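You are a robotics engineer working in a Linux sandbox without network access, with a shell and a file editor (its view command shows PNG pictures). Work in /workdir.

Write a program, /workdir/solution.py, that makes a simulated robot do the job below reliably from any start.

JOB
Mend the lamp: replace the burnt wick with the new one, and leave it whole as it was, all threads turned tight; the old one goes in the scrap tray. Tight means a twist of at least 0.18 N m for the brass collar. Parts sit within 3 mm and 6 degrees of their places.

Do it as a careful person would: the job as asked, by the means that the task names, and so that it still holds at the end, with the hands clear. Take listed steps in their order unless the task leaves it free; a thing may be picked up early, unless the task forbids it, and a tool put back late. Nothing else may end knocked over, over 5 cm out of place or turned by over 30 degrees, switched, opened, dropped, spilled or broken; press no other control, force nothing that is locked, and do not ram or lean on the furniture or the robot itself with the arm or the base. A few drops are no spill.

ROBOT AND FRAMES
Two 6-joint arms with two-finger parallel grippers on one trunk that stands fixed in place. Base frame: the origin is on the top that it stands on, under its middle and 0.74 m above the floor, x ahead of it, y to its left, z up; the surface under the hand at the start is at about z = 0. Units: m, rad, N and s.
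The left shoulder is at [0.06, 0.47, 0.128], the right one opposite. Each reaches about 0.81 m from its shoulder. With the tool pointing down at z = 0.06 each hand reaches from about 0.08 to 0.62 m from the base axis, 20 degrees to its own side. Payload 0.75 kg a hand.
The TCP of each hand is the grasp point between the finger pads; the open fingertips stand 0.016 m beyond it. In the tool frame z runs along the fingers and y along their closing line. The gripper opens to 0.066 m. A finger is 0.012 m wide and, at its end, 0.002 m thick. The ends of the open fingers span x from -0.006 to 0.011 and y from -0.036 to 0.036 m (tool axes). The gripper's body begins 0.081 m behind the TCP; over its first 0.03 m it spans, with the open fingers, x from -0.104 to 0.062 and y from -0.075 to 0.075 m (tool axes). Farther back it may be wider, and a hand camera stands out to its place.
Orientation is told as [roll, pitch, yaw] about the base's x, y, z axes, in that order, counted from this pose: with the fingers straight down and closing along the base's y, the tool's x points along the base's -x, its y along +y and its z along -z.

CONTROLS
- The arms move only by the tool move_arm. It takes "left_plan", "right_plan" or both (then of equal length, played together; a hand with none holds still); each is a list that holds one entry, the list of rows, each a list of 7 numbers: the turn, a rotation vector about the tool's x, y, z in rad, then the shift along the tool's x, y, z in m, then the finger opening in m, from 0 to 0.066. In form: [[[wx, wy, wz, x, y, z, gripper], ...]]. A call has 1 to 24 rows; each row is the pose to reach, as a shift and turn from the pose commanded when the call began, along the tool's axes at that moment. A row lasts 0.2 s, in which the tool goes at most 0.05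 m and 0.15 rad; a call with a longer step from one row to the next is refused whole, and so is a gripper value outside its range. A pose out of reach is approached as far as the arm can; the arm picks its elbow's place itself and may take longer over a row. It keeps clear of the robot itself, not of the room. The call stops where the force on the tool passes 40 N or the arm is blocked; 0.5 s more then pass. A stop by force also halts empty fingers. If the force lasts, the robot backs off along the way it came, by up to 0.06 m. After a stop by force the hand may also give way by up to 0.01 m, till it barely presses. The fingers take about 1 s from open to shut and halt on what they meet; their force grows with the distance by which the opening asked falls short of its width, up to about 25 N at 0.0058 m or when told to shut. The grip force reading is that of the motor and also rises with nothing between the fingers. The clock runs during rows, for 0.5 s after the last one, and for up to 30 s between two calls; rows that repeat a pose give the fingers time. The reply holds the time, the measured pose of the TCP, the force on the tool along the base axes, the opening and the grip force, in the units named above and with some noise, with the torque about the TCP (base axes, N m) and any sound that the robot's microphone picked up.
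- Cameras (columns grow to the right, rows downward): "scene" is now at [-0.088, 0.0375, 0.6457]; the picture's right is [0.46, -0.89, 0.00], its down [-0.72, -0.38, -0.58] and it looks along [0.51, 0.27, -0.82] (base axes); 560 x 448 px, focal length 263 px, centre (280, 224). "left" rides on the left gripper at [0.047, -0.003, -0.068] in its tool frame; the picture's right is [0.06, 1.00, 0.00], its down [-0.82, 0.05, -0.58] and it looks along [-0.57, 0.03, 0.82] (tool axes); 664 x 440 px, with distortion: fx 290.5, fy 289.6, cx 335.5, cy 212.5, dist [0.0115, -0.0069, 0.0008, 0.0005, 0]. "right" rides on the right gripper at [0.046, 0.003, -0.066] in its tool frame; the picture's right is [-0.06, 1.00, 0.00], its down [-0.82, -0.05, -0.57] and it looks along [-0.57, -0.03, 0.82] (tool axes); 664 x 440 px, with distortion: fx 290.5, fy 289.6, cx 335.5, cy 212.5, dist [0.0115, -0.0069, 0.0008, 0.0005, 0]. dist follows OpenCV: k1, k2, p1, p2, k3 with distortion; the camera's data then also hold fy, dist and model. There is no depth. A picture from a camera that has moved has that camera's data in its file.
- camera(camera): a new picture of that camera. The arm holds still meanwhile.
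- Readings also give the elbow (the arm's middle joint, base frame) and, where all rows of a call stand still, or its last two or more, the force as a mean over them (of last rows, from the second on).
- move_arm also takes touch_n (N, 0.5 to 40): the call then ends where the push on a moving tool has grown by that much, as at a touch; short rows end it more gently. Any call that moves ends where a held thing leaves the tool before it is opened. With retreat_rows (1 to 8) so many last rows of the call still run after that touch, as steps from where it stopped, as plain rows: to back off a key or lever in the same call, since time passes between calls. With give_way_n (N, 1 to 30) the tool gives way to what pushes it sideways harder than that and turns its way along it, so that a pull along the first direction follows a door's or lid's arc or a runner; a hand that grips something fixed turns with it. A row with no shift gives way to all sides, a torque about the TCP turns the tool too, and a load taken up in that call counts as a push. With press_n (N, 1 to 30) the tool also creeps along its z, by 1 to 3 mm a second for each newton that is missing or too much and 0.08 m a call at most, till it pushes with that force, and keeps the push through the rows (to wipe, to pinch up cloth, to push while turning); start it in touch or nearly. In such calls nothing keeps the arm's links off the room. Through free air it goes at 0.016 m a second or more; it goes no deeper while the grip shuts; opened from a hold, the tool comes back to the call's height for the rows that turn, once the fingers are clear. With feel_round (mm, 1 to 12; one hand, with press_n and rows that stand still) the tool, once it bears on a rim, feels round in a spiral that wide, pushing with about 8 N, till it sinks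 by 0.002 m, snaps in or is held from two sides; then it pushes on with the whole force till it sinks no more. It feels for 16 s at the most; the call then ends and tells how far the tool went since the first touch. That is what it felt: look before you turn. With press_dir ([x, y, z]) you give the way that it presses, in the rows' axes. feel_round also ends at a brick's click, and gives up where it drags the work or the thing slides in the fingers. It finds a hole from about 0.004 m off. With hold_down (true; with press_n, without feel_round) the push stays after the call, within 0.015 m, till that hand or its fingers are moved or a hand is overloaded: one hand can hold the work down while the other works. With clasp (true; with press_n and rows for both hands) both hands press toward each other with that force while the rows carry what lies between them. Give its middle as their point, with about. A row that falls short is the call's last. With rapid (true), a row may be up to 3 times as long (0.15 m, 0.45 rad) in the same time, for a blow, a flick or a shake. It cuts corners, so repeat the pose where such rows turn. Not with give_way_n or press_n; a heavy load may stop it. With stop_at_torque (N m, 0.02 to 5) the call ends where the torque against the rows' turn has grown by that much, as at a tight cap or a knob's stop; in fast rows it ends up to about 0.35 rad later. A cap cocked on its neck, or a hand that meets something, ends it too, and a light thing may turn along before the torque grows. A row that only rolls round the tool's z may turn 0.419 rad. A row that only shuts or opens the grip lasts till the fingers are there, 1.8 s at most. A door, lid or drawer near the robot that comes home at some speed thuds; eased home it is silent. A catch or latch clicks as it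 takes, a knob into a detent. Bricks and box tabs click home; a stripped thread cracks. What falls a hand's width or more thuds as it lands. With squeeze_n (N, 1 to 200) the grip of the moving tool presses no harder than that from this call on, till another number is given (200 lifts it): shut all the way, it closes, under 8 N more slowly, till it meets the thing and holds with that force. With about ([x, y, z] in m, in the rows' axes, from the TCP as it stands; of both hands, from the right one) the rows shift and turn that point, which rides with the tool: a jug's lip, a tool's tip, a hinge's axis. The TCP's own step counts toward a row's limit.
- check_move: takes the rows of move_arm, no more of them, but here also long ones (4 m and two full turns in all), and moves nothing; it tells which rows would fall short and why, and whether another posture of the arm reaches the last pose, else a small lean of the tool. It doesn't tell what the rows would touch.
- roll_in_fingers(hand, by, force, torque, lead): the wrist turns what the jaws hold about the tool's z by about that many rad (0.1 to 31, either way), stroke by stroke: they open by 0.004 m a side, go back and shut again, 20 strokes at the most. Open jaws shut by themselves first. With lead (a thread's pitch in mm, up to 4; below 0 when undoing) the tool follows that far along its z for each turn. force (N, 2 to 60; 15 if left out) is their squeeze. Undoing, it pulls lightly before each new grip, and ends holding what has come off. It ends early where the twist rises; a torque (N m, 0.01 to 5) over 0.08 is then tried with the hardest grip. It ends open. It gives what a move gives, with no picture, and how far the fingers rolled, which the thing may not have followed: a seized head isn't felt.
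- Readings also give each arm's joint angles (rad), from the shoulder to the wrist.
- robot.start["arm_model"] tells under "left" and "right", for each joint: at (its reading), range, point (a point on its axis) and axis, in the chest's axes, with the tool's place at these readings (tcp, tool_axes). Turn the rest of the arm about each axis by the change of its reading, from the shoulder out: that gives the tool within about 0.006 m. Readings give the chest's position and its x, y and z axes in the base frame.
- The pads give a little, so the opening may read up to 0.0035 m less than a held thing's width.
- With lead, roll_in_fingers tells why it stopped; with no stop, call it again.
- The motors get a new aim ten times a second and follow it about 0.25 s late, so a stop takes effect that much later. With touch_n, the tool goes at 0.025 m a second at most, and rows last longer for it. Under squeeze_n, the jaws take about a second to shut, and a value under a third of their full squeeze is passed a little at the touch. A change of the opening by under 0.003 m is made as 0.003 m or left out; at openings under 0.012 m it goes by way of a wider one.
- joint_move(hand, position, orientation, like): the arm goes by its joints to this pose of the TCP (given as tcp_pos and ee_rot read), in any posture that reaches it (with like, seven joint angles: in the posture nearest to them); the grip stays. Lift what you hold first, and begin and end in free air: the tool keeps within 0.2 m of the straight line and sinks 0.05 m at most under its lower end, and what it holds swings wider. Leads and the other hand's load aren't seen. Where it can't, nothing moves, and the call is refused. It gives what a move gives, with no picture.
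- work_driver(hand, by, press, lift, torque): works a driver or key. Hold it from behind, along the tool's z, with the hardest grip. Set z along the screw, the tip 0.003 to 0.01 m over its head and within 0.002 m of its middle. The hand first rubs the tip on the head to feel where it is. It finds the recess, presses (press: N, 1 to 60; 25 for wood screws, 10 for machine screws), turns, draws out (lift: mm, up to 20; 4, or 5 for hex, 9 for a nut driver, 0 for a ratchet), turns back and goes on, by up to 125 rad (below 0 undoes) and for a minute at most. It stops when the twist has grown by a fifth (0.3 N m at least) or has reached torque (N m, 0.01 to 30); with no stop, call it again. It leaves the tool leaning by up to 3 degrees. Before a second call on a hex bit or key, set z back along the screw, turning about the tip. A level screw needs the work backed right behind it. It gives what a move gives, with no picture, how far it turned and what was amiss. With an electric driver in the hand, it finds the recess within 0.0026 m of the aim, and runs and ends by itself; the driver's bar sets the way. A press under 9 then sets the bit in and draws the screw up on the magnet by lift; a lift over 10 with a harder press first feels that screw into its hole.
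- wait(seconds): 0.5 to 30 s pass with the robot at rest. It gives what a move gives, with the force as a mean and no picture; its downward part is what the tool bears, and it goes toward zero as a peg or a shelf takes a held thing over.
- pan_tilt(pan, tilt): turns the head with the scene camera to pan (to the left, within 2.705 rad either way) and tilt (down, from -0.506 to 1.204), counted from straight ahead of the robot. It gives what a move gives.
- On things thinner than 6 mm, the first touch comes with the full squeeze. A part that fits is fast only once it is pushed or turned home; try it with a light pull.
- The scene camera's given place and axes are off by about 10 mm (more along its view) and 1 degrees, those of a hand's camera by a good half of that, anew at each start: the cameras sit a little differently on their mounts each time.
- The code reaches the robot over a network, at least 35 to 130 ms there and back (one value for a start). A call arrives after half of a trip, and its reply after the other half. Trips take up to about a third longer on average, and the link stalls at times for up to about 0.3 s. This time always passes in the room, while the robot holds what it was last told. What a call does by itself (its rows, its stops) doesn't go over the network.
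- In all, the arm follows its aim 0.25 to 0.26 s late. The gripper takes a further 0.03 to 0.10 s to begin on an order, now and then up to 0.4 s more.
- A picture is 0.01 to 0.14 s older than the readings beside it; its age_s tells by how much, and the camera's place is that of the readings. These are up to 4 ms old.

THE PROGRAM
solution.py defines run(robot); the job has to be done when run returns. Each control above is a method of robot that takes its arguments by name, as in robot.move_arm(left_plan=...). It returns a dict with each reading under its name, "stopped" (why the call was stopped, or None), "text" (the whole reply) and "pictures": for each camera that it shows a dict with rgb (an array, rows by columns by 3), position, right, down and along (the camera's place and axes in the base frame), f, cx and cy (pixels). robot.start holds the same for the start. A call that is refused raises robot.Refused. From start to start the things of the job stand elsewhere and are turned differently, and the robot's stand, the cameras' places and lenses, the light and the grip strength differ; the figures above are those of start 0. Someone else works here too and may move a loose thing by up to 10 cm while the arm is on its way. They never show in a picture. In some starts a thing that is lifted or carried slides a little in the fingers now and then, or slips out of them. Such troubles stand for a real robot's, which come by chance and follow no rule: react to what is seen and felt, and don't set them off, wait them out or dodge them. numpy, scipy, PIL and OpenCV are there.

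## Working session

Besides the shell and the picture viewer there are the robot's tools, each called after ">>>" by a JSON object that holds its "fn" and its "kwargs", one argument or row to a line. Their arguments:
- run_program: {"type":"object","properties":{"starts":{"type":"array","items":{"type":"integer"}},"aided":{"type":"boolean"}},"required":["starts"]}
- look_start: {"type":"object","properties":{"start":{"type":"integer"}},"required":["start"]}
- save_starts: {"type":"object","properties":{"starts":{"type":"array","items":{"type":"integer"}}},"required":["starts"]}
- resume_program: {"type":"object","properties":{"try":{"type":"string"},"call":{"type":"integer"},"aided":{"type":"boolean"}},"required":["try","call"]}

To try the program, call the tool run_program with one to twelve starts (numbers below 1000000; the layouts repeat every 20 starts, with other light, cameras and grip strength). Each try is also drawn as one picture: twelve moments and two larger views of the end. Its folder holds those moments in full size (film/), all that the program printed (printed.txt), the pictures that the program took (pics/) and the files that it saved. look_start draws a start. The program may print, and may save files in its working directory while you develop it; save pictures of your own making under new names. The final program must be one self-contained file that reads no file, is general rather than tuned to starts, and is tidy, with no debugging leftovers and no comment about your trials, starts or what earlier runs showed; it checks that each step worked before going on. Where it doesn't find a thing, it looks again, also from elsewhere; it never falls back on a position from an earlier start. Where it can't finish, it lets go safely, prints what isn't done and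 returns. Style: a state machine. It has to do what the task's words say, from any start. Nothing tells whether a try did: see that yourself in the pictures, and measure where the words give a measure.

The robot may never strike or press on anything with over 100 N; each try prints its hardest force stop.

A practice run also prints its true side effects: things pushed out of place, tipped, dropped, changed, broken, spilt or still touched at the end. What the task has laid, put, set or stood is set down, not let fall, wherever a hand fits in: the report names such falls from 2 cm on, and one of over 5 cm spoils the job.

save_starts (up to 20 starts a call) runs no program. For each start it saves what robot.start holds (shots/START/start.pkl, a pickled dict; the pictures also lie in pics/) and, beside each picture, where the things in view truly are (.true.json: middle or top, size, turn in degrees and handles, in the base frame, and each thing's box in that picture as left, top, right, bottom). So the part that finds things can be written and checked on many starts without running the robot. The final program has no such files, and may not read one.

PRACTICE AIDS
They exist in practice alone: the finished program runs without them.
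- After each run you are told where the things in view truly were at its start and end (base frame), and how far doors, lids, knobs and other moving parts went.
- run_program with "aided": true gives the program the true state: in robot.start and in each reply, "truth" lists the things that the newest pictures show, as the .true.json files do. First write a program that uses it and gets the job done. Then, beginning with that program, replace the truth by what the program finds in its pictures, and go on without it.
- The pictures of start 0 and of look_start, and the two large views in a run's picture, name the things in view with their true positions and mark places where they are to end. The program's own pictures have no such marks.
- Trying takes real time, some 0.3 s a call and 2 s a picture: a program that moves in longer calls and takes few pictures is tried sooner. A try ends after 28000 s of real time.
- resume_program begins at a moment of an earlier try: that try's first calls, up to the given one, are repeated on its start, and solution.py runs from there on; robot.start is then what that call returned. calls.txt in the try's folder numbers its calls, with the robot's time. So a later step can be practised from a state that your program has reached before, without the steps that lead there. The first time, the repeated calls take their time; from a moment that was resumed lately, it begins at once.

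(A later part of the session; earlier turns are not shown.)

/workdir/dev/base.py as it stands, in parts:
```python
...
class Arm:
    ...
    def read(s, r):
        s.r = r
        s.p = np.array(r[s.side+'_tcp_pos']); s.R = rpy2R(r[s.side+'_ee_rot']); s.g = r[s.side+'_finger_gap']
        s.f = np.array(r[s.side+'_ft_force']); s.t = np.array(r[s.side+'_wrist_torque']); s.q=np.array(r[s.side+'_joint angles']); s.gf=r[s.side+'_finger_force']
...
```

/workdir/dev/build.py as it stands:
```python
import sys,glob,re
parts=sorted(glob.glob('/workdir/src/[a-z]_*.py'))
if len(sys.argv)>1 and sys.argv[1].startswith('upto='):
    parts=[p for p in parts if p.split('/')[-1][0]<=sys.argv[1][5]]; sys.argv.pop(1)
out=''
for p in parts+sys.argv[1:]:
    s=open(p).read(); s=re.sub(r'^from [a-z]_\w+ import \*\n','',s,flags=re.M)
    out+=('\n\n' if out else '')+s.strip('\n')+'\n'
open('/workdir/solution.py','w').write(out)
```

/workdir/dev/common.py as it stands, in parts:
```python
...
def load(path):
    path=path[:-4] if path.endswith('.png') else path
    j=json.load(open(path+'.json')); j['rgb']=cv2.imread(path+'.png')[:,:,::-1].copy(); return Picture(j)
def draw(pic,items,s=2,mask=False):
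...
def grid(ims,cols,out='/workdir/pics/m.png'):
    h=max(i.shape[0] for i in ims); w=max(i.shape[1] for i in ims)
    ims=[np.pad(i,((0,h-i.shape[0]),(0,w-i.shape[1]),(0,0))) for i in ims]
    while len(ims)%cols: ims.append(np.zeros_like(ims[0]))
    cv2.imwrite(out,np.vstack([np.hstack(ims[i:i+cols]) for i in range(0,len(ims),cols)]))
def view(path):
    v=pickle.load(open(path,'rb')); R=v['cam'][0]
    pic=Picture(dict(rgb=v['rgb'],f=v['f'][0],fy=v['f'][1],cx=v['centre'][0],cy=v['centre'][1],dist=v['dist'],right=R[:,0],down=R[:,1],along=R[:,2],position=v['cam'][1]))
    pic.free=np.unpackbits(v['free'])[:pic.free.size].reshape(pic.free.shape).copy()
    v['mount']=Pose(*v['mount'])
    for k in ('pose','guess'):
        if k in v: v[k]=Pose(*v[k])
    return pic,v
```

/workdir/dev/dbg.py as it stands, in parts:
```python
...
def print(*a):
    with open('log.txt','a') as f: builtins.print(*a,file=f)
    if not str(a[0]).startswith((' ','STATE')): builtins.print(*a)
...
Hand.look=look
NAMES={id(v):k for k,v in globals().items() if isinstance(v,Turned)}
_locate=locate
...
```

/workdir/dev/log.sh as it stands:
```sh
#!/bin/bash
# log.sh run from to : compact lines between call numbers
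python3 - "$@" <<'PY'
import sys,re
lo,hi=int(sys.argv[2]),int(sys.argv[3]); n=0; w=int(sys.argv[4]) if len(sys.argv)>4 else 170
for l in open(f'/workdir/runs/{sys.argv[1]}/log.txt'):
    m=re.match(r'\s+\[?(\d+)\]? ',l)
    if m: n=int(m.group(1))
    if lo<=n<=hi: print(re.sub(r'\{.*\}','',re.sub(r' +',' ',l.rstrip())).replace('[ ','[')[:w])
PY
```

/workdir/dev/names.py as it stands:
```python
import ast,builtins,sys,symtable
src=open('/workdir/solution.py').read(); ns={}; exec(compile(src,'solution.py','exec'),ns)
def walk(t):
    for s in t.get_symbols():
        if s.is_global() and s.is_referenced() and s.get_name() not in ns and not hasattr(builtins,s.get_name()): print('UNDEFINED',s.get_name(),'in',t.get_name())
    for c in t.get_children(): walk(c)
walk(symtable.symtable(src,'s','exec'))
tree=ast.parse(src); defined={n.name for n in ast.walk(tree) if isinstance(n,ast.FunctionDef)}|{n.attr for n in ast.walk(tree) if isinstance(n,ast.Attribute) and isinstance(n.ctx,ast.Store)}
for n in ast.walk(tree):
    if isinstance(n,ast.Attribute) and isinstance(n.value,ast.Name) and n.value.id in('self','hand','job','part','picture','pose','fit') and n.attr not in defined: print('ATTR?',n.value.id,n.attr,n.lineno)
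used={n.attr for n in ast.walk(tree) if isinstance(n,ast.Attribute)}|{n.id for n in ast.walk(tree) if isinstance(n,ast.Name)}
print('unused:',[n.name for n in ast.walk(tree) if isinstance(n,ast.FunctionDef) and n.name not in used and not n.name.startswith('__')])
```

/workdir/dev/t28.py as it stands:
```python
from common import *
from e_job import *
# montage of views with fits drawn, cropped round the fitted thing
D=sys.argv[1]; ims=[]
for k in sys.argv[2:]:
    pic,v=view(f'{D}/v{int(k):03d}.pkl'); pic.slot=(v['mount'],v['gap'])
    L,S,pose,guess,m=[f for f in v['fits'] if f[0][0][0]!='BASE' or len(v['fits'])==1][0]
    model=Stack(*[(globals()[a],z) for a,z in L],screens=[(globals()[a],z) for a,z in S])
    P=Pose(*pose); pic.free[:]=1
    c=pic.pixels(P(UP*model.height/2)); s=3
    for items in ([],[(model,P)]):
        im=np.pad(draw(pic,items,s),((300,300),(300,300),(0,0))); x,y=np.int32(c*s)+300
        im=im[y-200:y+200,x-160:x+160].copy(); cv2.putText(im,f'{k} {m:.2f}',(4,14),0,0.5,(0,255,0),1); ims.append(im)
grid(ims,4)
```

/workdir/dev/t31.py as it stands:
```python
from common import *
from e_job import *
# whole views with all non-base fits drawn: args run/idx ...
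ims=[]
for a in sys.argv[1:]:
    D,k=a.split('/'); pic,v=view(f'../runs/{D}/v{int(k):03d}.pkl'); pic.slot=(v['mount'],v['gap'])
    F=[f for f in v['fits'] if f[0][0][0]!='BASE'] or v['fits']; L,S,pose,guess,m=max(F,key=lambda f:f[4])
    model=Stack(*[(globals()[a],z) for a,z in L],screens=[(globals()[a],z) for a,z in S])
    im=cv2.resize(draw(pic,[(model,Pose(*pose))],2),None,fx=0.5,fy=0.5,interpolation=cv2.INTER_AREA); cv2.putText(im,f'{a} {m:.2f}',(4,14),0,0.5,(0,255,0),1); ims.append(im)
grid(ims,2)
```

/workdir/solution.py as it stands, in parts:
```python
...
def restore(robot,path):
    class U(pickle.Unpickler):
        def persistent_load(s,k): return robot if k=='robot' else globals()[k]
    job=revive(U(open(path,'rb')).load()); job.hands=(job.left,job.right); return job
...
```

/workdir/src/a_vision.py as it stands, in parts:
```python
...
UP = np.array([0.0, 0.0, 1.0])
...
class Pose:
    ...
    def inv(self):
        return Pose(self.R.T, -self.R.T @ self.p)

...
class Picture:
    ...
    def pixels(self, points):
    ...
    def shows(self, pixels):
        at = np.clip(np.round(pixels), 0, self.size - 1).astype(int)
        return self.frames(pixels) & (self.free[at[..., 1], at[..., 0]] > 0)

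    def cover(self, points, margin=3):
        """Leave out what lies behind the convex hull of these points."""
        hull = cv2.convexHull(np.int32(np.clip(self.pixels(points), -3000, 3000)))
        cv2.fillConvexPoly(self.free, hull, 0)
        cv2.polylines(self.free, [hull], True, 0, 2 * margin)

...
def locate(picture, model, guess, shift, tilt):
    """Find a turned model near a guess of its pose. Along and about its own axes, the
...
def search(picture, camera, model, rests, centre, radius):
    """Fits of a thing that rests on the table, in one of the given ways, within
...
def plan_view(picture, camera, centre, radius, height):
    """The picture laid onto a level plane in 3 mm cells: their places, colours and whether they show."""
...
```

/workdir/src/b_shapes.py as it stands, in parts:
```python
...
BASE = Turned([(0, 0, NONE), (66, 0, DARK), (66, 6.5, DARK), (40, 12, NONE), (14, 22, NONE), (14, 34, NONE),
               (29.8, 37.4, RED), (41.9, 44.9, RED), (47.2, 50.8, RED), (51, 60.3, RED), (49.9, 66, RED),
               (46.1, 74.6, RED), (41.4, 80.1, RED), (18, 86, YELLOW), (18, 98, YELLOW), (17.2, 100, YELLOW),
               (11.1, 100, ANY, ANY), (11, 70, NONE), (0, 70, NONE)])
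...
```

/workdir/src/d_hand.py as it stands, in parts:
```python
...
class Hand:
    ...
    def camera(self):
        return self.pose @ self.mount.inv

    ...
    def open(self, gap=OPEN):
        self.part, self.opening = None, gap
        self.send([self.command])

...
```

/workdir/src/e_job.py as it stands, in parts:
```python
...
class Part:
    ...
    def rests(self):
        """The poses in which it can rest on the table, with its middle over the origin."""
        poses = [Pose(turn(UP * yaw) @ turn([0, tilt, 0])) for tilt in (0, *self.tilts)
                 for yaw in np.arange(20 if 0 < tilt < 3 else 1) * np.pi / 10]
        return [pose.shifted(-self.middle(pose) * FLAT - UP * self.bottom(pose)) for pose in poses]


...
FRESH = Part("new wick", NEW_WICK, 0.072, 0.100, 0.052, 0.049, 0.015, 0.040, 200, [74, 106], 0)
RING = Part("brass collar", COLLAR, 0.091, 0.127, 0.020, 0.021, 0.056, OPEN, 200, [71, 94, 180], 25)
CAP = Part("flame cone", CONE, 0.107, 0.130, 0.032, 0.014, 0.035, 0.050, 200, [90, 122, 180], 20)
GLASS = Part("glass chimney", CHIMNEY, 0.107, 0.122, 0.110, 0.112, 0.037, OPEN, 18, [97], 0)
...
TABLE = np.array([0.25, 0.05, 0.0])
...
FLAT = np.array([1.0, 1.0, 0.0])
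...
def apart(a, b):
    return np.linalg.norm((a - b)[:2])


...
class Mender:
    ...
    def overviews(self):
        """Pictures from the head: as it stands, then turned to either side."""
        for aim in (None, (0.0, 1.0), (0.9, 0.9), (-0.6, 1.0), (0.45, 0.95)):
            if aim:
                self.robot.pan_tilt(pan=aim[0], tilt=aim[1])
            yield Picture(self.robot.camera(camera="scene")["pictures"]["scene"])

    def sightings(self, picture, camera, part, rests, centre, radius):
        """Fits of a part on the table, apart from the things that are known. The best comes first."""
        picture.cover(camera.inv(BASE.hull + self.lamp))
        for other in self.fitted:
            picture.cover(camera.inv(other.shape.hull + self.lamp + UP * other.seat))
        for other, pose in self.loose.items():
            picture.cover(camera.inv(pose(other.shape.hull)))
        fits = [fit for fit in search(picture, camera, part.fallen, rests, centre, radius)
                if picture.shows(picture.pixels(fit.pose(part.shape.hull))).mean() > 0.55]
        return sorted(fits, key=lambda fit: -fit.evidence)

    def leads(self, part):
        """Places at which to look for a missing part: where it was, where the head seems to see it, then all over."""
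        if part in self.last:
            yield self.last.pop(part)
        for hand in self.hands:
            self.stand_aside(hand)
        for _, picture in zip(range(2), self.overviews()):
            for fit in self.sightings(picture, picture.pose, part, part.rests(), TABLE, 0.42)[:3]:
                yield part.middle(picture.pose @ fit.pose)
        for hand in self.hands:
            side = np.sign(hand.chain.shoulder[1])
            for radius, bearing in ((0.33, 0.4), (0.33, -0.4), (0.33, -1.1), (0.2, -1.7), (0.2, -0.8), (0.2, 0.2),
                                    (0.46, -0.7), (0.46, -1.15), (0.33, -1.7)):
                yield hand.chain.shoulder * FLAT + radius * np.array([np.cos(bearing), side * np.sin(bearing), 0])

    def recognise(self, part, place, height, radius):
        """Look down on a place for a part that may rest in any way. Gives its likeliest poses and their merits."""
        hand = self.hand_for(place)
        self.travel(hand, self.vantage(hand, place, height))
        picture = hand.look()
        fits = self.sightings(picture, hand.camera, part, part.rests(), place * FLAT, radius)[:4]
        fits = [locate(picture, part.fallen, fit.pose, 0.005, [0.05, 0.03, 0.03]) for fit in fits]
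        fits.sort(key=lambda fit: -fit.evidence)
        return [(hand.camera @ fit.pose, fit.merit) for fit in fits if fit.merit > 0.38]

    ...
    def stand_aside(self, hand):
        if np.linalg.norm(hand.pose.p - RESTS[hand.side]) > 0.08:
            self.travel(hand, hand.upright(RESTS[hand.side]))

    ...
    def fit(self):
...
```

View /workdir/pics/m.png

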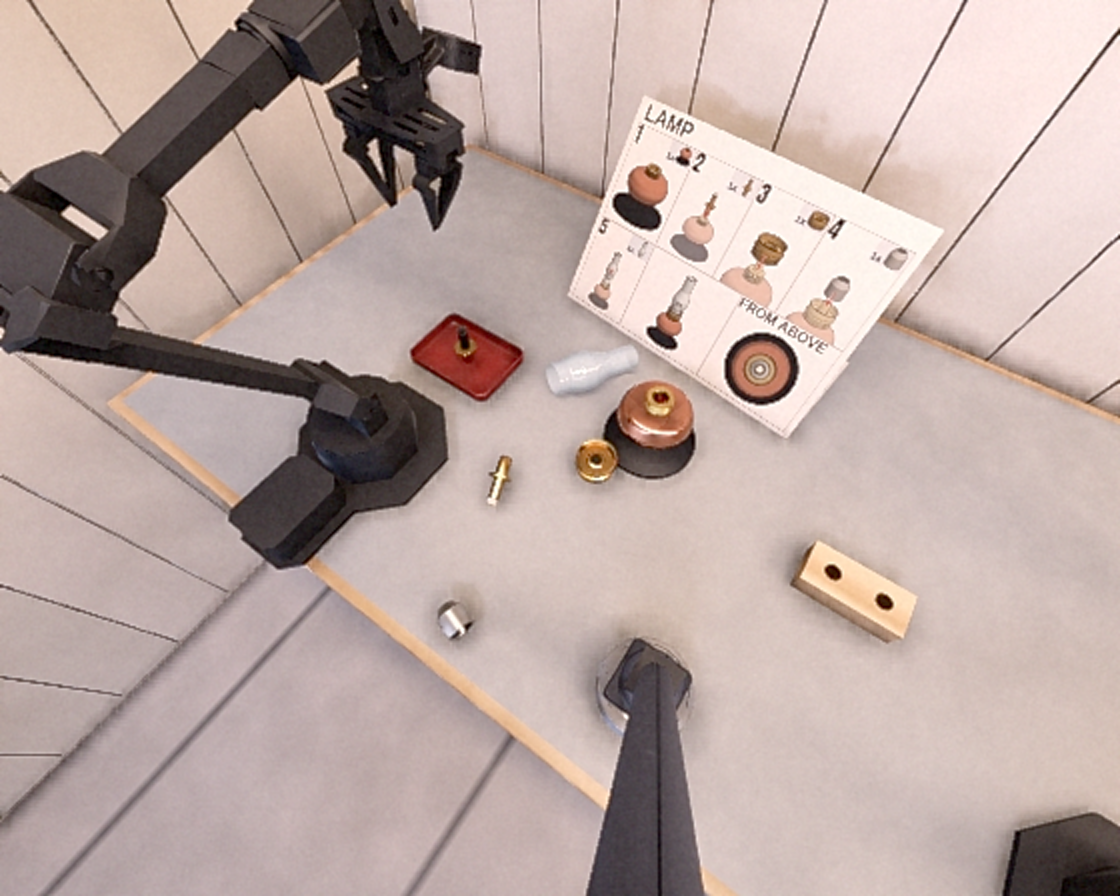

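```bash
cd /workdir; cat > dev/ed.py <<'EOF'
def sub(p,old,new):
    s=open(p).read(); assert s.count(old)==1,(p,old,s.count(old)); open(p,'w').write(s.replace(old,new))
def between(p,a,b,new):
    s=open(p).read(); i=s.index(a); j=s.index(b,i); open(p,'w').write(s[:i]+new+s[j:])
V,J,H,B,K=['/workdir/src/'+n for n in('a_vision.py','e_job.py','d_hand.py','b_shapes.py','c_kin.py')]
EOF
cat >> src/a_vision.py <<'EOF'


def find_specks(picture, camera, centre, radius):
    """The places of the small patches that stand out from the bare table."""
    places, colour, shown = plan_view(picture, camera, centre, radius, 0.015)
    colour = (colour - np.median(colour[shown], 0)) * [0.5, 1, 1]
    ground = cv2.medianBlur(np.uint8(np.clip(128 + 4 * colour, 0, 255)), 51) / 4 - 32
    odd = shown & (np.linalg.norm(cv2.blur(colour - ground, (2, 2)), axis=2) > 3.5)
    odd = cv2.morphologyEx(odd.astype(np.uint8), cv2.MORPH_CLOSE, np.ones((3, 3), np.uint8))
    count, labels = cv2.connectedComponents(cv2.morphologyEx(odd, cv2.MORPH_OPEN, np.ones((4, 4), np.uint8)))
    return [places[patch].mean(0) for patch in (labels == label for label in range(1, count))
            if 30 < patch.sum() < 1200 and np.linalg.norm(ground[patch].mean(0)) < 7]
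EOF
cd dev; python3 - <<'EOF'
from ed import *
between(J,"    def sightings(self","    def leads(self",'''    def cover_known(self, picture, camera):
        """Leave the lamp and the known parts out of a picture."""
        picture.cover(camera.inv(BASE.hull + self.lamp))
        for part in self.fitted:
            picture.cover(camera.inv(part.shape.hull + self.lamp + UP * part.seat))
        for part, pose in self.loose.items():
            picture.cover(camera.inv(pose(part.shape.hull)))

''')
between(J,"        if part in self.last:\n            yield","        for hand in self.hands:\n            side",'''        last = self.last.pop(part, None)
        if last is not None:
            yield last
        for hand in self.hands:
            self.stand_aside(hand)
        specks = []
        for _, picture in zip(range(3), self.overviews()):
            self.cover_known(picture, picture.pose)
            specks += [place for place in find_specks(picture, picture.pose, TABLE, 0.6)
                       if -0.14 < place[0] < 0.5 and all(apart(place, other) > 0.05 for other in specks)]
        yield from sorted(specks, key=lambda place: apart(place, self.lamp if last is None else last))[:10]
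''')
sub(J,'''        fits = self.sightings(picture, hand.camera, part, part.rests(), place * FLAT, radius)[:4]
        fits = [locate(picture, part.fallen, fit.pose, 0.005, [0.05, 0.03, 0.03]) for fit in fits]
        fits.sort(key=lambda fit: -fit.evidence)
''','''        self.cover_known(picture, hand.camera)
        fits = [fit for fit in search(picture, hand.camera, part.fallen, part.rests(), place * FLAT, radius)
                if picture.shows(picture.pixels(fit.pose(part.shape.hull))).mean() > 0.55]
        fits = sorted(fits, key=lambda fit: -fit.evidence)[:4]
        fits = [locate(picture, part.fallen, fit.pose, 0.005, [0.05, 0.03, 0.03]) for fit in fits]
        fits.sort(key=lambda fit: -fit.evidence)
''')
EOF
cat > t38.py <<'EOF'
from common import *
from e_job import *
ims=[]
fs=[sorted(glob.glob('../runs/022_start16/pics/*scene.png'))[-1]]+sorted(glob.glob('../runs/019_start17/pics/*scene.png'))[-2:]+sorted(glob.glob('../runs/019_start1[2589]/pics/*scene.png'))[-4::3]+sorted(glob.glob('../runs/018_start7/pics/*scene.png'))[-1:]
for f in fs:
    job=object.__new__(Mender); job.lamp=np.array([0.297,0.149,0]); job.fitted=[]; job.loose={}
    pic=load(f)
    if 'start16' in f or 'start17' in f: job.cover_known(pic,pic.pose)
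    S=[p for p in find_specks(pic,pic.pose,TABLE,0.6) if -0.14<p[0]<0.5]; print(f,len(S))
    im=draw(pic,[],1)
    for p in S: cv2.circle(im,tuple(np.int32(pic.pixels(pic.pose.inv(p)))),12,(0,255,0),1)
    ims.append(im[60:400,40:520])
grid(ims,3)
EOF
python3 t38.py
```

```text
../runs/022_start16/pics/376_scene.png 5
../runs/019_start17/pics/161_scene.png 4
../runs/019_start17/pics/163_scene.png 4
../runs/019_start18/pics/000_scene.png 2
../runs/019_start19/pics/004_scene.png 1
../runs/018_start7/pics/001_scene.png 2
```

View /workdir/pics/m.png

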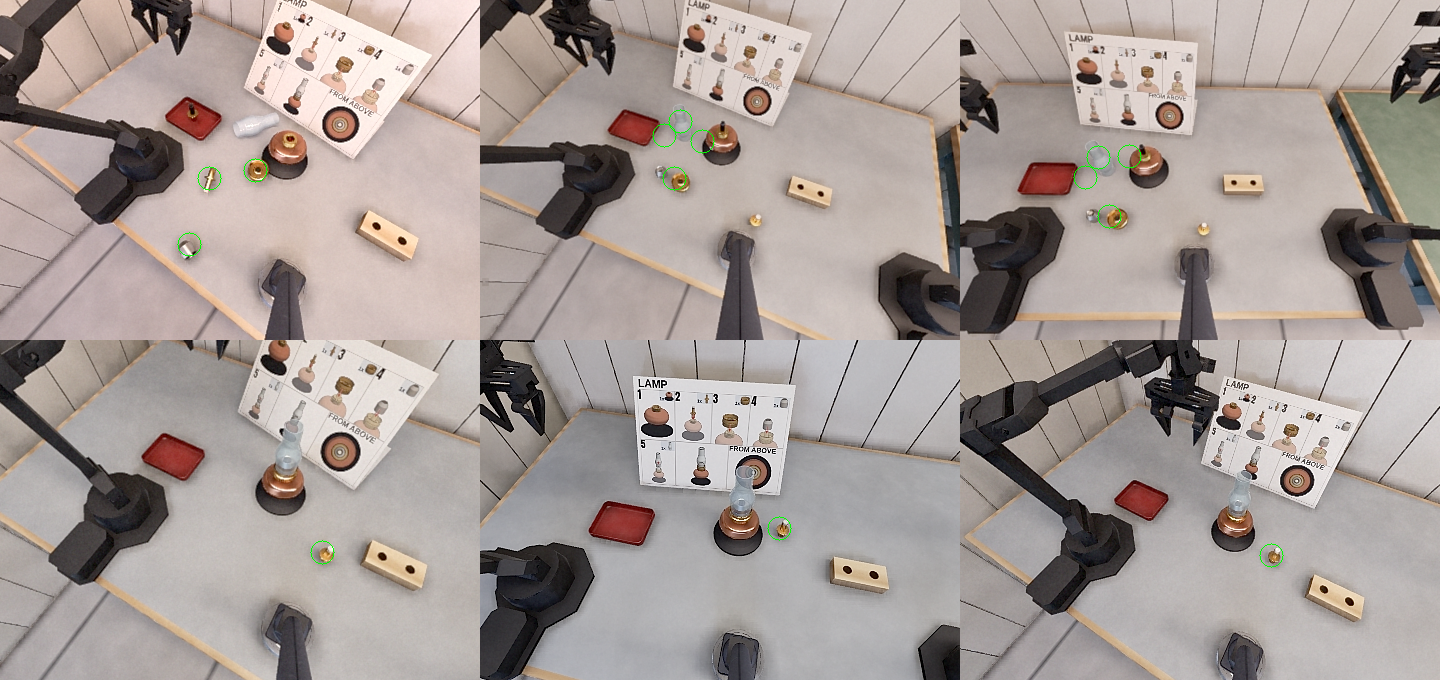

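```bash
cd /workdir/dev; python3 - <<'EOF'
from ed import *
s=open(V).read(); s=s[:s.index("    odd = shown & (np.linalg.norm(cv2.blur")]+'''    contrast, specks = shown * np.linalg.norm(cv2.blur(colour - ground, (2, 2)), axis=2), []
    for least in (3.5, 5, 8):
        odd = cv2.morphologyEx((contrast > least).astype(np.uint8), cv2.MORPH_CLOSE, np.ones((3, 3), np.uint8))
        count, labels = cv2.connectedComponents(cv2.morphologyEx(odd, cv2.MORPH_OPEN, np.ones((4, 4), np.uint8)))
        specks += [places[patch].mean(0) for patch in (labels == label for label in range(1, count))
                   if 30 < patch.sum() < 1200 and np.linalg.norm(ground[patch].mean(0)) < 7]
    return specks
'''; open(V,'w').write(s)
sub(J,'''            specks += [place for place in find_specks(picture, picture.pose, TABLE, 0.6)
                       if -0.14 < place[0] < 0.5 and all(apart(place, other) > 0.05 for other in specks)]
''','''            for place in find_specks(picture, picture.pose, TABLE, 0.6):
                if -0.14 < place[0] < 0.48 and all(apart(place, other) > 0.05 for other in specks):
                    specks.append(place)
''')
EOF
cat >> t38.py <<'EOF'
EOF
sed -i 's/print(f,len(S))/print(f,len(S),[tuple((p[:2]*100).round().astype(int).tolist()) for p in S])/' t38.py; python3 t38.py; ls ../runs/022_start16/job*; cd ..
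cat > dev/p3.py <<'EOF'
RESUME='022_start16/job331.pkl'
_begin=begin
def begin(robot):
    job=_begin(robot)
    for p in (GLASS,CAP,FRESH,RING): job.loose.pop(p,None)
    job.last={FRESH:np.array([0.16,0.3,0]),GLASS:np.array([0.27,0.3,0]),RING:np.array([0.17,0.2,0]),CAP:np.array([0.17,0.22,0])}
    return job
EOF
sed -i 's/^NAMES={id(v):k for k,v in globals().items() if isinstance(v,Turned)}/NAMES={id(v):k for k,v in globals().items() if isinstance(v,Turned)}; NAMES.update({id(p.fallen.layers[0][0]):NAMES[id(p.shape)]+"_" for p in [BURNT]+WHOLE})/' dev/dbg.py
sed -i 's/^def view(path):/def shape_of(name):\n    import e_job\n    s=getattr(e_job,name.rstrip("_")); return s.all_round() if name.endswith("_") else s\ndef view(path):/' dev/common.py; sed -i 's/globals()\[a\]/shape_of(a)/g' dev/t28.py dev/t31.py
python3 dev/build.py dev/dbg.py dev/p3.py; python3 dev/names.py
```

```text
../runs/022_start16/pics/376_scene.png 18 [(-10, -12), (-4, 23), (11, -37), (12, 29), (21, 21), (-10, -12), (-5, 22), (11, -37), (12, 29), (21, 21), (34, 30), (-10, -12), (-5, 22), (11, -36), (12, 30), (21, 21), (34, 30), (46, 30)]
../runs/019_start17/pics/161_scene.png 14 [(13, 26), (26, 36), (29, 23), (34, 34), (9, 0), (13, 26), (29, 23), (33, 33), (47, 38), (-8, -30), (10, -35), (10, 0), (13, 26), (24, -12)]
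../runs/019_start17/pics/163_scene.png 13 [(14, 26), (27, 37), (35, 34), (35, 24), (14, 26), (34, 33), (34, 24), (48, 39), (-10, 57), (11, -36), (10, 0), (14, 26), (34, 24)]
../runs/019_start18/pics/000_scene.png 10 [(10, -39), (18, -2), (10, -39), (18, -2), (-11, -13), (10, -39), (10, 60), (18, -2), (40, 17), (48, 21)]
../runs/019_start19/pics/004_scene.png 10 [(33, -5), (10, -37), (16, 52), (33, -5), (12, -38), (10, 38), (33, -5), (42, 8), (45, 36), (46, 20)]
../runs/018_start7/pics/001_scene.png 7 [(15, -37), (28, 3), (15, -37), (28, 3), (14, -37), (28, 3), (42, 20)]
../runs/022_start16/job275.pkl
../runs/022_start16/job314.pkl
../runs/022_start16/job331.pkl
UNDEFINED k in top
UNDEFINED v in top
UNDEFINED p in top
UNDEFINED self in top
UNDEFINED part in top
unused: ['persistent_id', 'reducer_override', 'persistent_load']
```

>>> {"fn": "resume_program", "kwargs": {
  "try": "022_start16",
  "call": 331,
  "aided": true
}}

```text
start 16: the program ran to its end; ended at 827 s after 188 calls; force stops 0; side effects: none; picture: runs/023_start16/film.png
truly, at the start (base frame, m): new wick middle [0.189, -0.011, 0.034], turned 133.0 degrees; flame cone middle [0.295, 0.15, 0.124], turned -90.0 degrees; glass chimney middle [0.295, 0.15, 0.174], turned -90.0 degrees; brass collar middle [0.295, 0.15, 0.105], turned -90.0 degrees; lamp scrap top [0.255, 0.46, 0.004], turned -90.0 degrees; scrap tray middle [0.255, 0.46, 0.011], turned -90.0 degrees; leaflet middle [0.526, 0.19, 0.133], turned -98.0 degrees; oil lamp base middle [0.295, 0.15, 0.05], turned -90.0 degrees; wick holder middle [0.235, -0.15, 0.017], turned -90.0 degrees
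truly, at the end (base frame, m): new wick middle [0.14, 0.131, 0.034], turned -36.0 degrees; flame cone middle [-0.059, 0.217, 0.018], turned 164.0 degrees; glass chimney middle [0.324, 0.016, 0.068], turned -38.0 degrees; brass collar middle [0.21, 0.195, 0.014], turned -57.0 degrees; burnt wick middle [0.255, 0.459, 0.038], turned -39.0 degrees; lamp scrap top [0.255, 0.46, 0.004], turned -90.0 degrees; scrap tray middle [0.255, 0.46, 0.011], turned -90.0 degrees; oil lamp base middle [0.293, 0.157, 0.05], turned -87.0 degrees; wick holder middle [0.235, -0.15, 0.017], turned -90.0 degrees
TROUBLE 411 the flame cone does not lie where it did
TROUBLE 456 the flame cone lies out of reach
TROUBLE 499 the flame cone lies out of reach
TROUBLE 506 the flame cone lies out of reach
TROUBLE 510 the flame cone lies out of reach
TROUBLE 514 the flame cone lies out of reach
Not done: the new wick has not been fitted; the brass collar has not been fitted; the flame cone has not been fitted; the glass chimney has not been fitted; the collar has not been tightened
```

```bash
cd /workdir; dev/sum.sh 023 | cut -c1-900; dev/log.sh 023_start16 332 412 170 | cut -c1-165 | grep -v "recognise.travel\|TRUE"
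```

```text
== 023_start16
seek331 seek337 seek343 seek362 pick_up368 park382 seek401 pick_up406 [TROUBLE 411 the flame cone does not lie where it did] retreat411 seek411 pick_up417 park432 seek450 pick_up456 [TROUBLE 456 the flame cone lies out of reach] retreat456 seek456 pick_up461 park473 seek492 pick_up499 [TROUBLE 499 the flame cone lies out of reach] retreat499 seek500 pick_up506 [TROUBLE 506 the flame cone lies out of reach] retreat506 seek506 pick_up510 [TROUBLE 510 the flame cone lies out of reach] retreat510 seek510 pick_up514 [TROUBLE 514 the flame cone lies out of reach] give_up514 [Not done: the new wick has not been fitted; the brass collar has not been fitted; the flame cone has not been fitted; the glass chimney has not been fitted; the collar has not been tightened]
   slide 382 pick_up NEW 52 -> 33 tilt 105
   slide 385 set_down.travel NEW 32 -> 45 tilt 72
   slide 386 set_down.travel NEW 45 -> 55 tilt 1
   slide 477 set_down.travel CHIM 110 -> 118 tilt 5
 [334] NEW_WICK_ m=0.76 s=0.76 n=77 at=[144.0 288.5 19.8] d=[0.0 -0.1 -0.5] tilt=[-52.8 -16.1]
 [334] NEW_WICK_ m=0.46 s=0.46 n=98 at=[89.3 270.9 0.2] d=[-0.0 -0.7 -2.5] tilt=[52.7 16.8]
 [334] NEW_WICK_ m=0.51 s=0.51 n=63 at=[199.6 202.6 -2.4] d=[-0.3 -0.9 -0.4] tilt=[-0.1 2.8]
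 [334] NEW_WICK_ m=0.38 s=0.38 n=69 at=[212.7 161.2 5.7] d=[-0.3 -0.0 -0.0] tilt=[-15.5 52.6]
 [337] NEW_WICK_ m=0.67 s=0.67 n=115 at=[144.9 288.7 19.8] d=[0.1 -0.1 -0.5] tilt=[-53.1 -16.0]
 [337] NEW_WICK_ m=0.49 s=0.49 n=139 at=[90.1 271.3 5.3] d=[0.4 -2.2 -0.0] tilt=[53.1 16.1]
 [337] NEW_WICK_ m=0.37 s=0.37 n=92 at=[127.9 294.1 -1.8] d=[-0.1 -0.4 -0.8] tilt=[0.4 1.0]
 [337] NEW_WICK_ m=0.27 s=0.27 n=124 at=[171.6 306.7 27.7] d=[-0.2 0.2 1.4] tilt=[-52.9 -17.5]
STATE seek call 337
 [340] COLLAR_ m=0.71 s=0.71 n=159 at=[209.4 187.3 -3.1] d=[0.0 -0.1 -0.5] tilt=[-0.3 1.0]
 [340] COLLAR_ m=0.70 s=0.70 n=100 at=[208.3 187.0 37.3] d=[-0.4 0.1 1.4] tilt=[0.4 2.6]
 [340] COLLAR_ m=0.51 s=0.52 n=179 at=[222.1 178.9 16.4] d=[0.4 -0.2 -1.7] tilt=[-44.6 31.1]
 [340] COLLAR_ m=0.56 s=0.56 n=82 at=[195.1 197.8 19.1] d=[0.5 -0.3 -2.7] tilt=[46.5 -33.3]
 [343] COLLAR_ m=0.75 s=0.75 n=250 at=[209.4 187.8 -1.2] d=[0.0 0.1 -0.1] tilt=[0.6 -0.2]
 [343] COLLAR_ m=0.64 s=0.66 n=148 at=[210.3 186.0 38.9] d=[0.2 1.1 7.4] tilt=[-2.8 5.0]
 [343] COLLAR_ m=0.44 s=0.46 n=271 at=[213.8 172.2 12.2] d=[0.1 -0.1 -2.3] tilt=[-15.2 49.7]
 [343] COLLAR_ m=0.47 s=0.49 n=131 at=[195.2 197.9 22.7] d=[0.9 -1.0 -1.4] tilt=[46.2 -32.9]
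STATE seek call 343
 [346] CONE_ m=0.37 s=0.40 n=37 at=[286.7 299.6 30.8] d=[-0.4 -0.3 0.9] tilt=[38.7 29.3]
 [346] CONE_ m=0.19 s=0.20 n=56 at=[277.6 358.5 18.2] d=[1.7 0.9 0.9] tilt=[19.2 -54.0]
 347 l stand_aside.travel n=14 p=[241.4 459.7 281.9] ax=[0.1 0.1] s=-0.01 gap=65.9 b=-1.8 tz=0.01
 348 l stand_aside.travel n=1 p=[240.4 459.1 280.6] ax=[-0.0 -0.1] s=0.01 gap=65.9 b=-1.9 tz=0.00
 [356] CONE_ m=0.32 s=0.33 n=47 at=[287.4 297.1 32.4] d=[-0.4 0.1 1.4] tilt=[29.5 37.7]
 [359] CONE_ m=0.61 s=0.61 n=57 at=[473.8 17.4 15.1] d=[0.3 -0.4 -0.7] tilt=[-33.3 46.6]
 [359] CONE_ m=0.63 s=0.70 n=36 at=[462.1 33.9 34.5] d=[0.0 -0.2 -0.3] tilt=[0.2 -0.9]
 [359] CONE_ m=0.64 s=0.64 n=44 at=[467.3 43.7 14.1] d=[0.4 -0.8 -1.0] tilt=[-16.5 -54.9]
 [359] CONE_ m=0.59 s=0.59 n=57 at=[465.4 27.6 -0.3] d=[-0.6 0.2 -0.2] tilt=[-0.1 -2.5]
 [362] CONE_ m=0.60 s=0.61 n=77 at=[476.6 51.5 21.1] d=[0.7 -0.8 -1.7] tilt=[-39.1 -27.6]
 [362] CONE_ m=0.57 s=0.57 n=73 at=[449.2 45.6 29.8] d=[-0.6 0.9 1.5] tilt=[38.6 28.0]
 [362] CONE_ m=0.50 s=0.50 n=101 at=[471.7 26.1 15.6] d=[-0.2 -0.1 0.1] tilt=[-31.8 47.6]
 [362] CONE_ m=0.53 s=0.53 n=78 at=[445.6 52.2 17.4] d=[0.1 -0.1 -0.2] tilt=[54.6 -17.2]
STATE seek call 362
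 [365] CHIMNEY_ m=0.71 s=0.72 n=143 at=[280.4 304.1 37.5] d=[-1.3 -2.4 -0.6] tilt=[49.1 -28.4]
 [365] CHIMNEY_ m=0.34 s=0.37 n=109 at=[417.3 224.3 25.0] d=[3.6 4.0 -5.1] tilt=[53.4 -19.9]
 [368] CHIMNEY_ m=0.57 s=0.59 n=189 at=[281.3 305.0 38.2] d=[-3.7 -5.8 -1.1] tilt=[48.9 -28.8]
 [368] CHIMNEY_ m=0.33 s=0.36 n=130 at=[365.3 275.4 41.0] d=[7.0 -4.1 4.7] tilt=[-34.2 -45.4]
 [368] CHIMNEY_ m=0.29 s=0.29 n=116 at=[220.1 267.2 37.5] d=[-2.2 -0.9 -0.1] tilt=[54.1 -16.9]
 [368] CHIMNEY_ m=0.27 s=0.27 n=167 at=[380.0 261.0 33.7] d=[-0.7 -1.3 -1.3] tilt=[-53.5 18.7]
STATE pick_up call 368
 369 l reach_for.travel n=24 p=[128.3 265.1 106.0] ax=[-0.3 0.0] s=-0.88 gap=65.9 b=-0.1 tz=0.01
 370 l reach_for.travel n=15 p=[48.3 259.8 80.5] ax=[30.8 9.3] s=-0.62 gap=65.9 b=-2.4 tz=0.02
 371 l reach_for.travel n=1 p=[49.5 259.2 80.7] ax=[30.9 9.5] s=-0.64 gap=65.9 b=-3.6 tz=0.08
 [372] NEW_WICK_ m=0.75 s=0.75 n=174 at=[144.7 291.8 23.4] d=[-0.2 3.2 3.6] tilt=[-52.8 -16.2]
 373 l reach_for.travel n=1 p=[59.9 263.6 65.3] ax=[30.8 9.5] s=-0.63 gap=65.9 b=-0.9 tz=0.08
 [374] NEW_WICK_ m=0.75 s=0.75 n=190 at=[144.7 291.8 23.9] d=[-0.1 0.0 0.6] tilt=[-52.8 -16.2]
 375 l reach_for.settle n=1 p=[65.7 266.1 61.3] ax=[31.0 9.5] s=-0.62 gap=40.2 b=-2.1 tz=0.09
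 376 l grasp.reach_for n=7 p=[90.9 276.9 19.2] ax=[31.1 9.3] s=-0.56 gap=40.2 b=-0.5 tz=0.12
 [377] NEW_WICK_ m=0.63 s=0.63 n=303 at=[145.1 291.3 23.6] d=[0.4 -0.5 -0.3] tilt=[-52.9 -16.1]
 378 l reach_for.settle n=1 p=[92.8 275.9 18.4] ax=[30.9 9.4] s=-0.58 gap=40.2 b=-2.4 tz=0.18
 [379] NEW_WICK_ m=0.65 s=0.65 n=315 at=[144.8 291.5 23.7] d=[-0.3 0.2 0.1] tilt=[-52.8 -16.2]
 380 l shut.relax n=1 p=[92.9 275.6 18.4] ax=[30.9 9.4] s=-0.58 gap=40.2 b=-4.8 tz=0.04
 381 l grasp.shut n=1 p=[93.0 275.7 18.5] ax=[30.9 9.4] s=-0.58 gap=13.3 b=-3.7 tz=-0.06 
 382 l pick_up n=4 p=[93.8 275.2 44.6] ax=[30.5 9.3] s=-0.66 gap=13.3 b=-9.3 tz=-0.12 | NEW(113, 285) z12 y-33 t105
STATE park call 382
 383 l set_down.travel n=2 p=[93.7 275.2 67.0] ax=[30.7 9.7] s=-0.70 gap=13.3 b=-9.1 tz=-0.15 | NEW(114, 285) z35 y-32 t106
 [384] kept s=0.68 at=[145.7 290.9 71.9] d=[0.3 -0.2 -0.2] tilt=[-52.8 -16.2]
 [384] NEW_WICK_ m=0.68 s=0.68 n=266 at=[145.7 290.9 72.1] d=[0.3 -0.2 -0.1] tilt=[-52.7 -16.2]
 385 l set_down.travel n=24 p=[128.7 157.0 134.4] ax=[-0.2 0.1] s=0.13 gap=13.3 b=-3.0 tz=0.01 | NEW(125, 177) z89 y-24 t72
 386 l set_down.travel n=16 p=[134.6 136.1 104.0] ax=[31.9 -43.8] s=2.68 gap=13.3 b=-4.1 tz=-0.03 | NEW(140, 133) z49 y-35 t1
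 387 l set_down.travel n=1 p=[135.0 136.0 94.0] ax=[32.0 -43.8] s=2.75 gap=13.3 b=-2.3 tz=-0.01 | NEW(140, 133) z39 y-35 t0
 [388] kept s=0.68 at=[140.8 128.3 40.1] d=[0.3 0.0 -0.3] tilt=[0.4 -0.3]
 [388] NEW_WICK_ m=0.71 s=0.71 n=257 at=[140.4 128.8 40.0] d=[-0.1 0.5 -0.4] tilt=[0.8 -0.8]
 389 l park.set_down n=3 p=[134.4 135.9 71.0] ax=[32.2 -43.8] s=2.87 gap=13.3 b=-4.1 tz=0.01 | NEW(140, 133) z16 y-35 t0
 390 l set_down.lower n=1 p=[133.8 136.3 67.5] ax=[32.1 -43.8] s=2.88 gap=13.3 b=-3.1 tz=0.04 | NEW(139, 133) z13 y-35 t1
 391 l set_down.lower n=1 p=[134.4 136.3 64.6] ax=[32.3 -43.7] s=2.89 gap=13.3 b=-3.2 tz=0.03 | NEW(140, 133) z10 y-35 t1
 392 l set_down.lower n=1 p=[133.2 135.3 62.6] ax=[31.9 -44.0] s=2.91 gap=13.3 b=-3.0 tz=0.02 | NEW(139, 132) z8 y-36 t0
 393 l set_down.lower n=1 p=[132.9 134.9 59.1] ax=[31.8 -44.1] s=2.93 gap=13.3 b=-2.6 tz=0.04 | NEW(138, 131) z4 y-36 t0
 394 l set_down.lower n=1 p=[133.0 135.1 57.0] ax=[31.8 -44.1] s=2.94 gap=13.3 b=-3.2 tz=0.03 | NEW(138, 131) z2 y-36 t0
 395 l set_down.lower n=1 p=[133.3 135.1 55.8] ax=[31.9 -44.1] s=2.95 gap=13.3 b=-2.7 tz=0.03 | NEW(139, 131) z1 y-36 t0
 396 l set_down.lower n=1 p=[133.4 134.9 54.8] ax=[32.0 -44.1] s=2.96 gap=13.3 b=-0.8 tz=0.05 | NEW(139, 131) z0 y-36 t0
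 397 l set_down.lower n=1 p=[133.5 134.5 54.7] ax=[32.0 -44.3] s=2.96 gap=13.3 b=3.0 tz=0.04 | NEW(139, 131) z0 y-36 t1
 398 l set_down.lower n=1 p=[134.2 134.0 54.8] ax=[32.2 -44.3] s=2.97 gap=13.3 b=4.2 tz=-0.05 | NEW(139, 130) z0 y-36 t0
 399 l let_go.relax n=1 p=[134.1 134.1 54.7] ax=[32.3 -44.2] s=2.97 gap=13.3 b=-11.9 tz=-0.06 | NEW(140, 131) z0 y-36 t0
 400 l let_go.open n=1 p=[133.2 132.8 54.5] ax=[31.9 -44.4] s=2.97 gap=40.2 b=-10.8 tz=0.05
 401 l set_down.let_go n=4 p=[114.3 160.9 66.5] ax=[32.1 -44.3] s=2.93 gap=40.2 b=-2.3 tz=-0.08
STATE seek call 401
 [404] NEW_WICK_ m=0.82 s=0.82 n=62 at=[137.5 125.4 -7.2] d=[0.1 0.0 -1.3] tilt=[-1.7 -3.0]
 [404] NEW_WICK_ m=0.33 s=0.33 n=78 at=[-17.8 -10.3 23.2] d=[-0.2 -0.2 -0.3] tilt=[1.0 55.1]
 [404] NEW_WICK_ m=0.18 s=0.18 n=43 at=[208.6 202.3 8.3] d=[-0.2 0.5 0.3] tilt=[52.3 16.3]
 [406] NEW_WICK_ m=0.77 s=0.77 n=124 at=[138.6 124.6 -1.9] d=[0.0 -0.0 -0.1] tilt=[-0.1 -1.2]
 [406] NEW_WICK_ m=0.30 s=0.31 n=129 at=[127.9 153.9 30.7] d=[-0.5 0.9 2.5] tilt=[18.7 -52.6]
 [406] NEW_WICK_ m=0.26 s=0.27 n=160 at=[148.2 90.2 12.9] d=[-1.9 0.4 1.6] tilt=[-15.3 53.1]
 [406] NEW_WICK_ m=0.23 s=0.23 n=159 at=[118.5 91.6 7.7] d=[0.6 0.2 0.9] tilt=[43.7 33.3]
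STATE pick_up call 406
 407 l reach_for.travel n=1 p=[132.7 140.1 130.8] ax=[0.2 0.5] s=0.01 gap=65.9 b=-8.5 tz=0.00
 408 l reach_for.travel n=24 p=[425.1 4.5 78.5] ax=[1.1 -1.6] s=-1.65 gap=65.9 b=-0.9 tz=0.00
 409 l reach_for.travel n=6 p=[422.0 11.7 78.6] ax=[26.1 18.7] s=-1.51 gap=65.9 b=-2.3 tz=-0.11
 410 l reach_for.travel n=1 p=[427.7 15.2 90.4] ax=[26.8 18.1] s=-1.50 gap=65.9 b=-4.8 tz=0.10
 [411] CONE_ m=0.36 s=0.42 n=116 at=[493.2 62.0 21.1] d=[16.6 10.5 -0.0] tilt=[-38.8 -29.3]
TROUBLE 411 the flame cone does not lie where it did
STATE retreat call 411
STATE seek call 411
```

```bash
cd /workdir; dev/log.sh 023_start16 411 460 150 | grep "CONE_\|STATE" | awk '{k=$1} k!=p{n=0} {p=k; if(n++<2) print}' | cut -c1-120; dev/log.sh 023_start16 499 507 150 | grep "CONE_" | awk '{k=$1} k!=p{n=0} {p=k; if(n++<2) print}'; cd dev; cat > ld.py <<'EOF'
import sys,re
s=open('/workdir/solution.py').read()
exec(s)
def job_at(path): return restore(None,'/workdir/runs/'+path)
EOF
python3 - <<'EOF'
exec(open('ld.py').read())
import builtins; pr=builtins.print
job=job_at('023_start16/job506.pkl'); pr({p.name:(q.p*1000,q.axis*100) for p,q in job.loose.items()})
EOF
python3 t31.py 023_start16/359 023_start16/362
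```

```text
 [411] CONE_ m=0.36 s=0.42 n=116 at=[493.2 62.0 21.1] d=[16.6 10.5 -0.0] tilt=[-38.8 -29.3]
STATE retreat call 411
STATE seek call 411
 [415] CONE_ m=0.56 s=0.56 n=59 at=[468.1 47.2 17.5] d=[0.1 0.1 0.0] tilt=[54.2 -18.4]
 [415] CONE_ m=0.53 s=0.53 n=69 at=[565.9 -19.0 28.5] d=[-0.4 -0.1 1.1] tilt=[-45.1 17.4]
 [417] CONE_ m=0.57 s=0.57 n=76 at=[499.9 42.1 30.1] d=[-0.3 0.2 0.2] tilt=[-12.4 -47.1]
 [417] CONE_ m=0.65 s=0.66 n=51 at=[486.1 31.1 28.0] d=[0.0 0.1 0.1] tilt=[36.2 -32.7]
STATE pick_up call 417
STATE park call 432
 [459] CONE_ m=0.70 s=0.70 n=40 at=[471.2 49.4 29.4] d=[-0.1 0.1 0.3] tilt=[27.7 -39.7]
 [459] CONE_ m=0.57 s=0.58 n=66 at=[478.7 43.4 3.4] d=[0.2 0.3 1.7] tilt=[-4.5 0.2]
 [504] CONE_ m=0.59 s=0.59 n=60 at=[470.9 31.4 24.3] d=[0.3 -0.3 -0.9] tilt=[27.3 39.4]
 [504] CONE_ m=0.69 s=0.69 n=41 at=[471.9 49.1 34.3] d=[-0.5 0.6 1.6] tilt=[27.7 -40.2]
 [506] CONE_ m=0.55 s=0.55 n=82 at=[500.6 39.7 31.3] d=[-0.5 0.1 0.4] tilt=[-26.4 -39.2]
 [506] CONE_ m=0.60 s=0.60 n=51 at=[485.0 33.0 27.8] d=[-0.0 -0.0 0.1] tilt=[29.4 -38.7]
{'burnt wick': (array([262.3, 451.1,   4.9]), array([  0.0,   0.0, 100.0])), 'brass collar': (array([209.6, 187.7,  -1.2]), array([  0.0,   0.0, 100.0])), 'new wick': (array([138.5, 123.6,  -1.9]), array([  0.0,   0.0, 100.0])), 'glass chimney': (array([320.2,   5.6,   0.6]), array([  0.0,   0.0, 100.0]))}
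```

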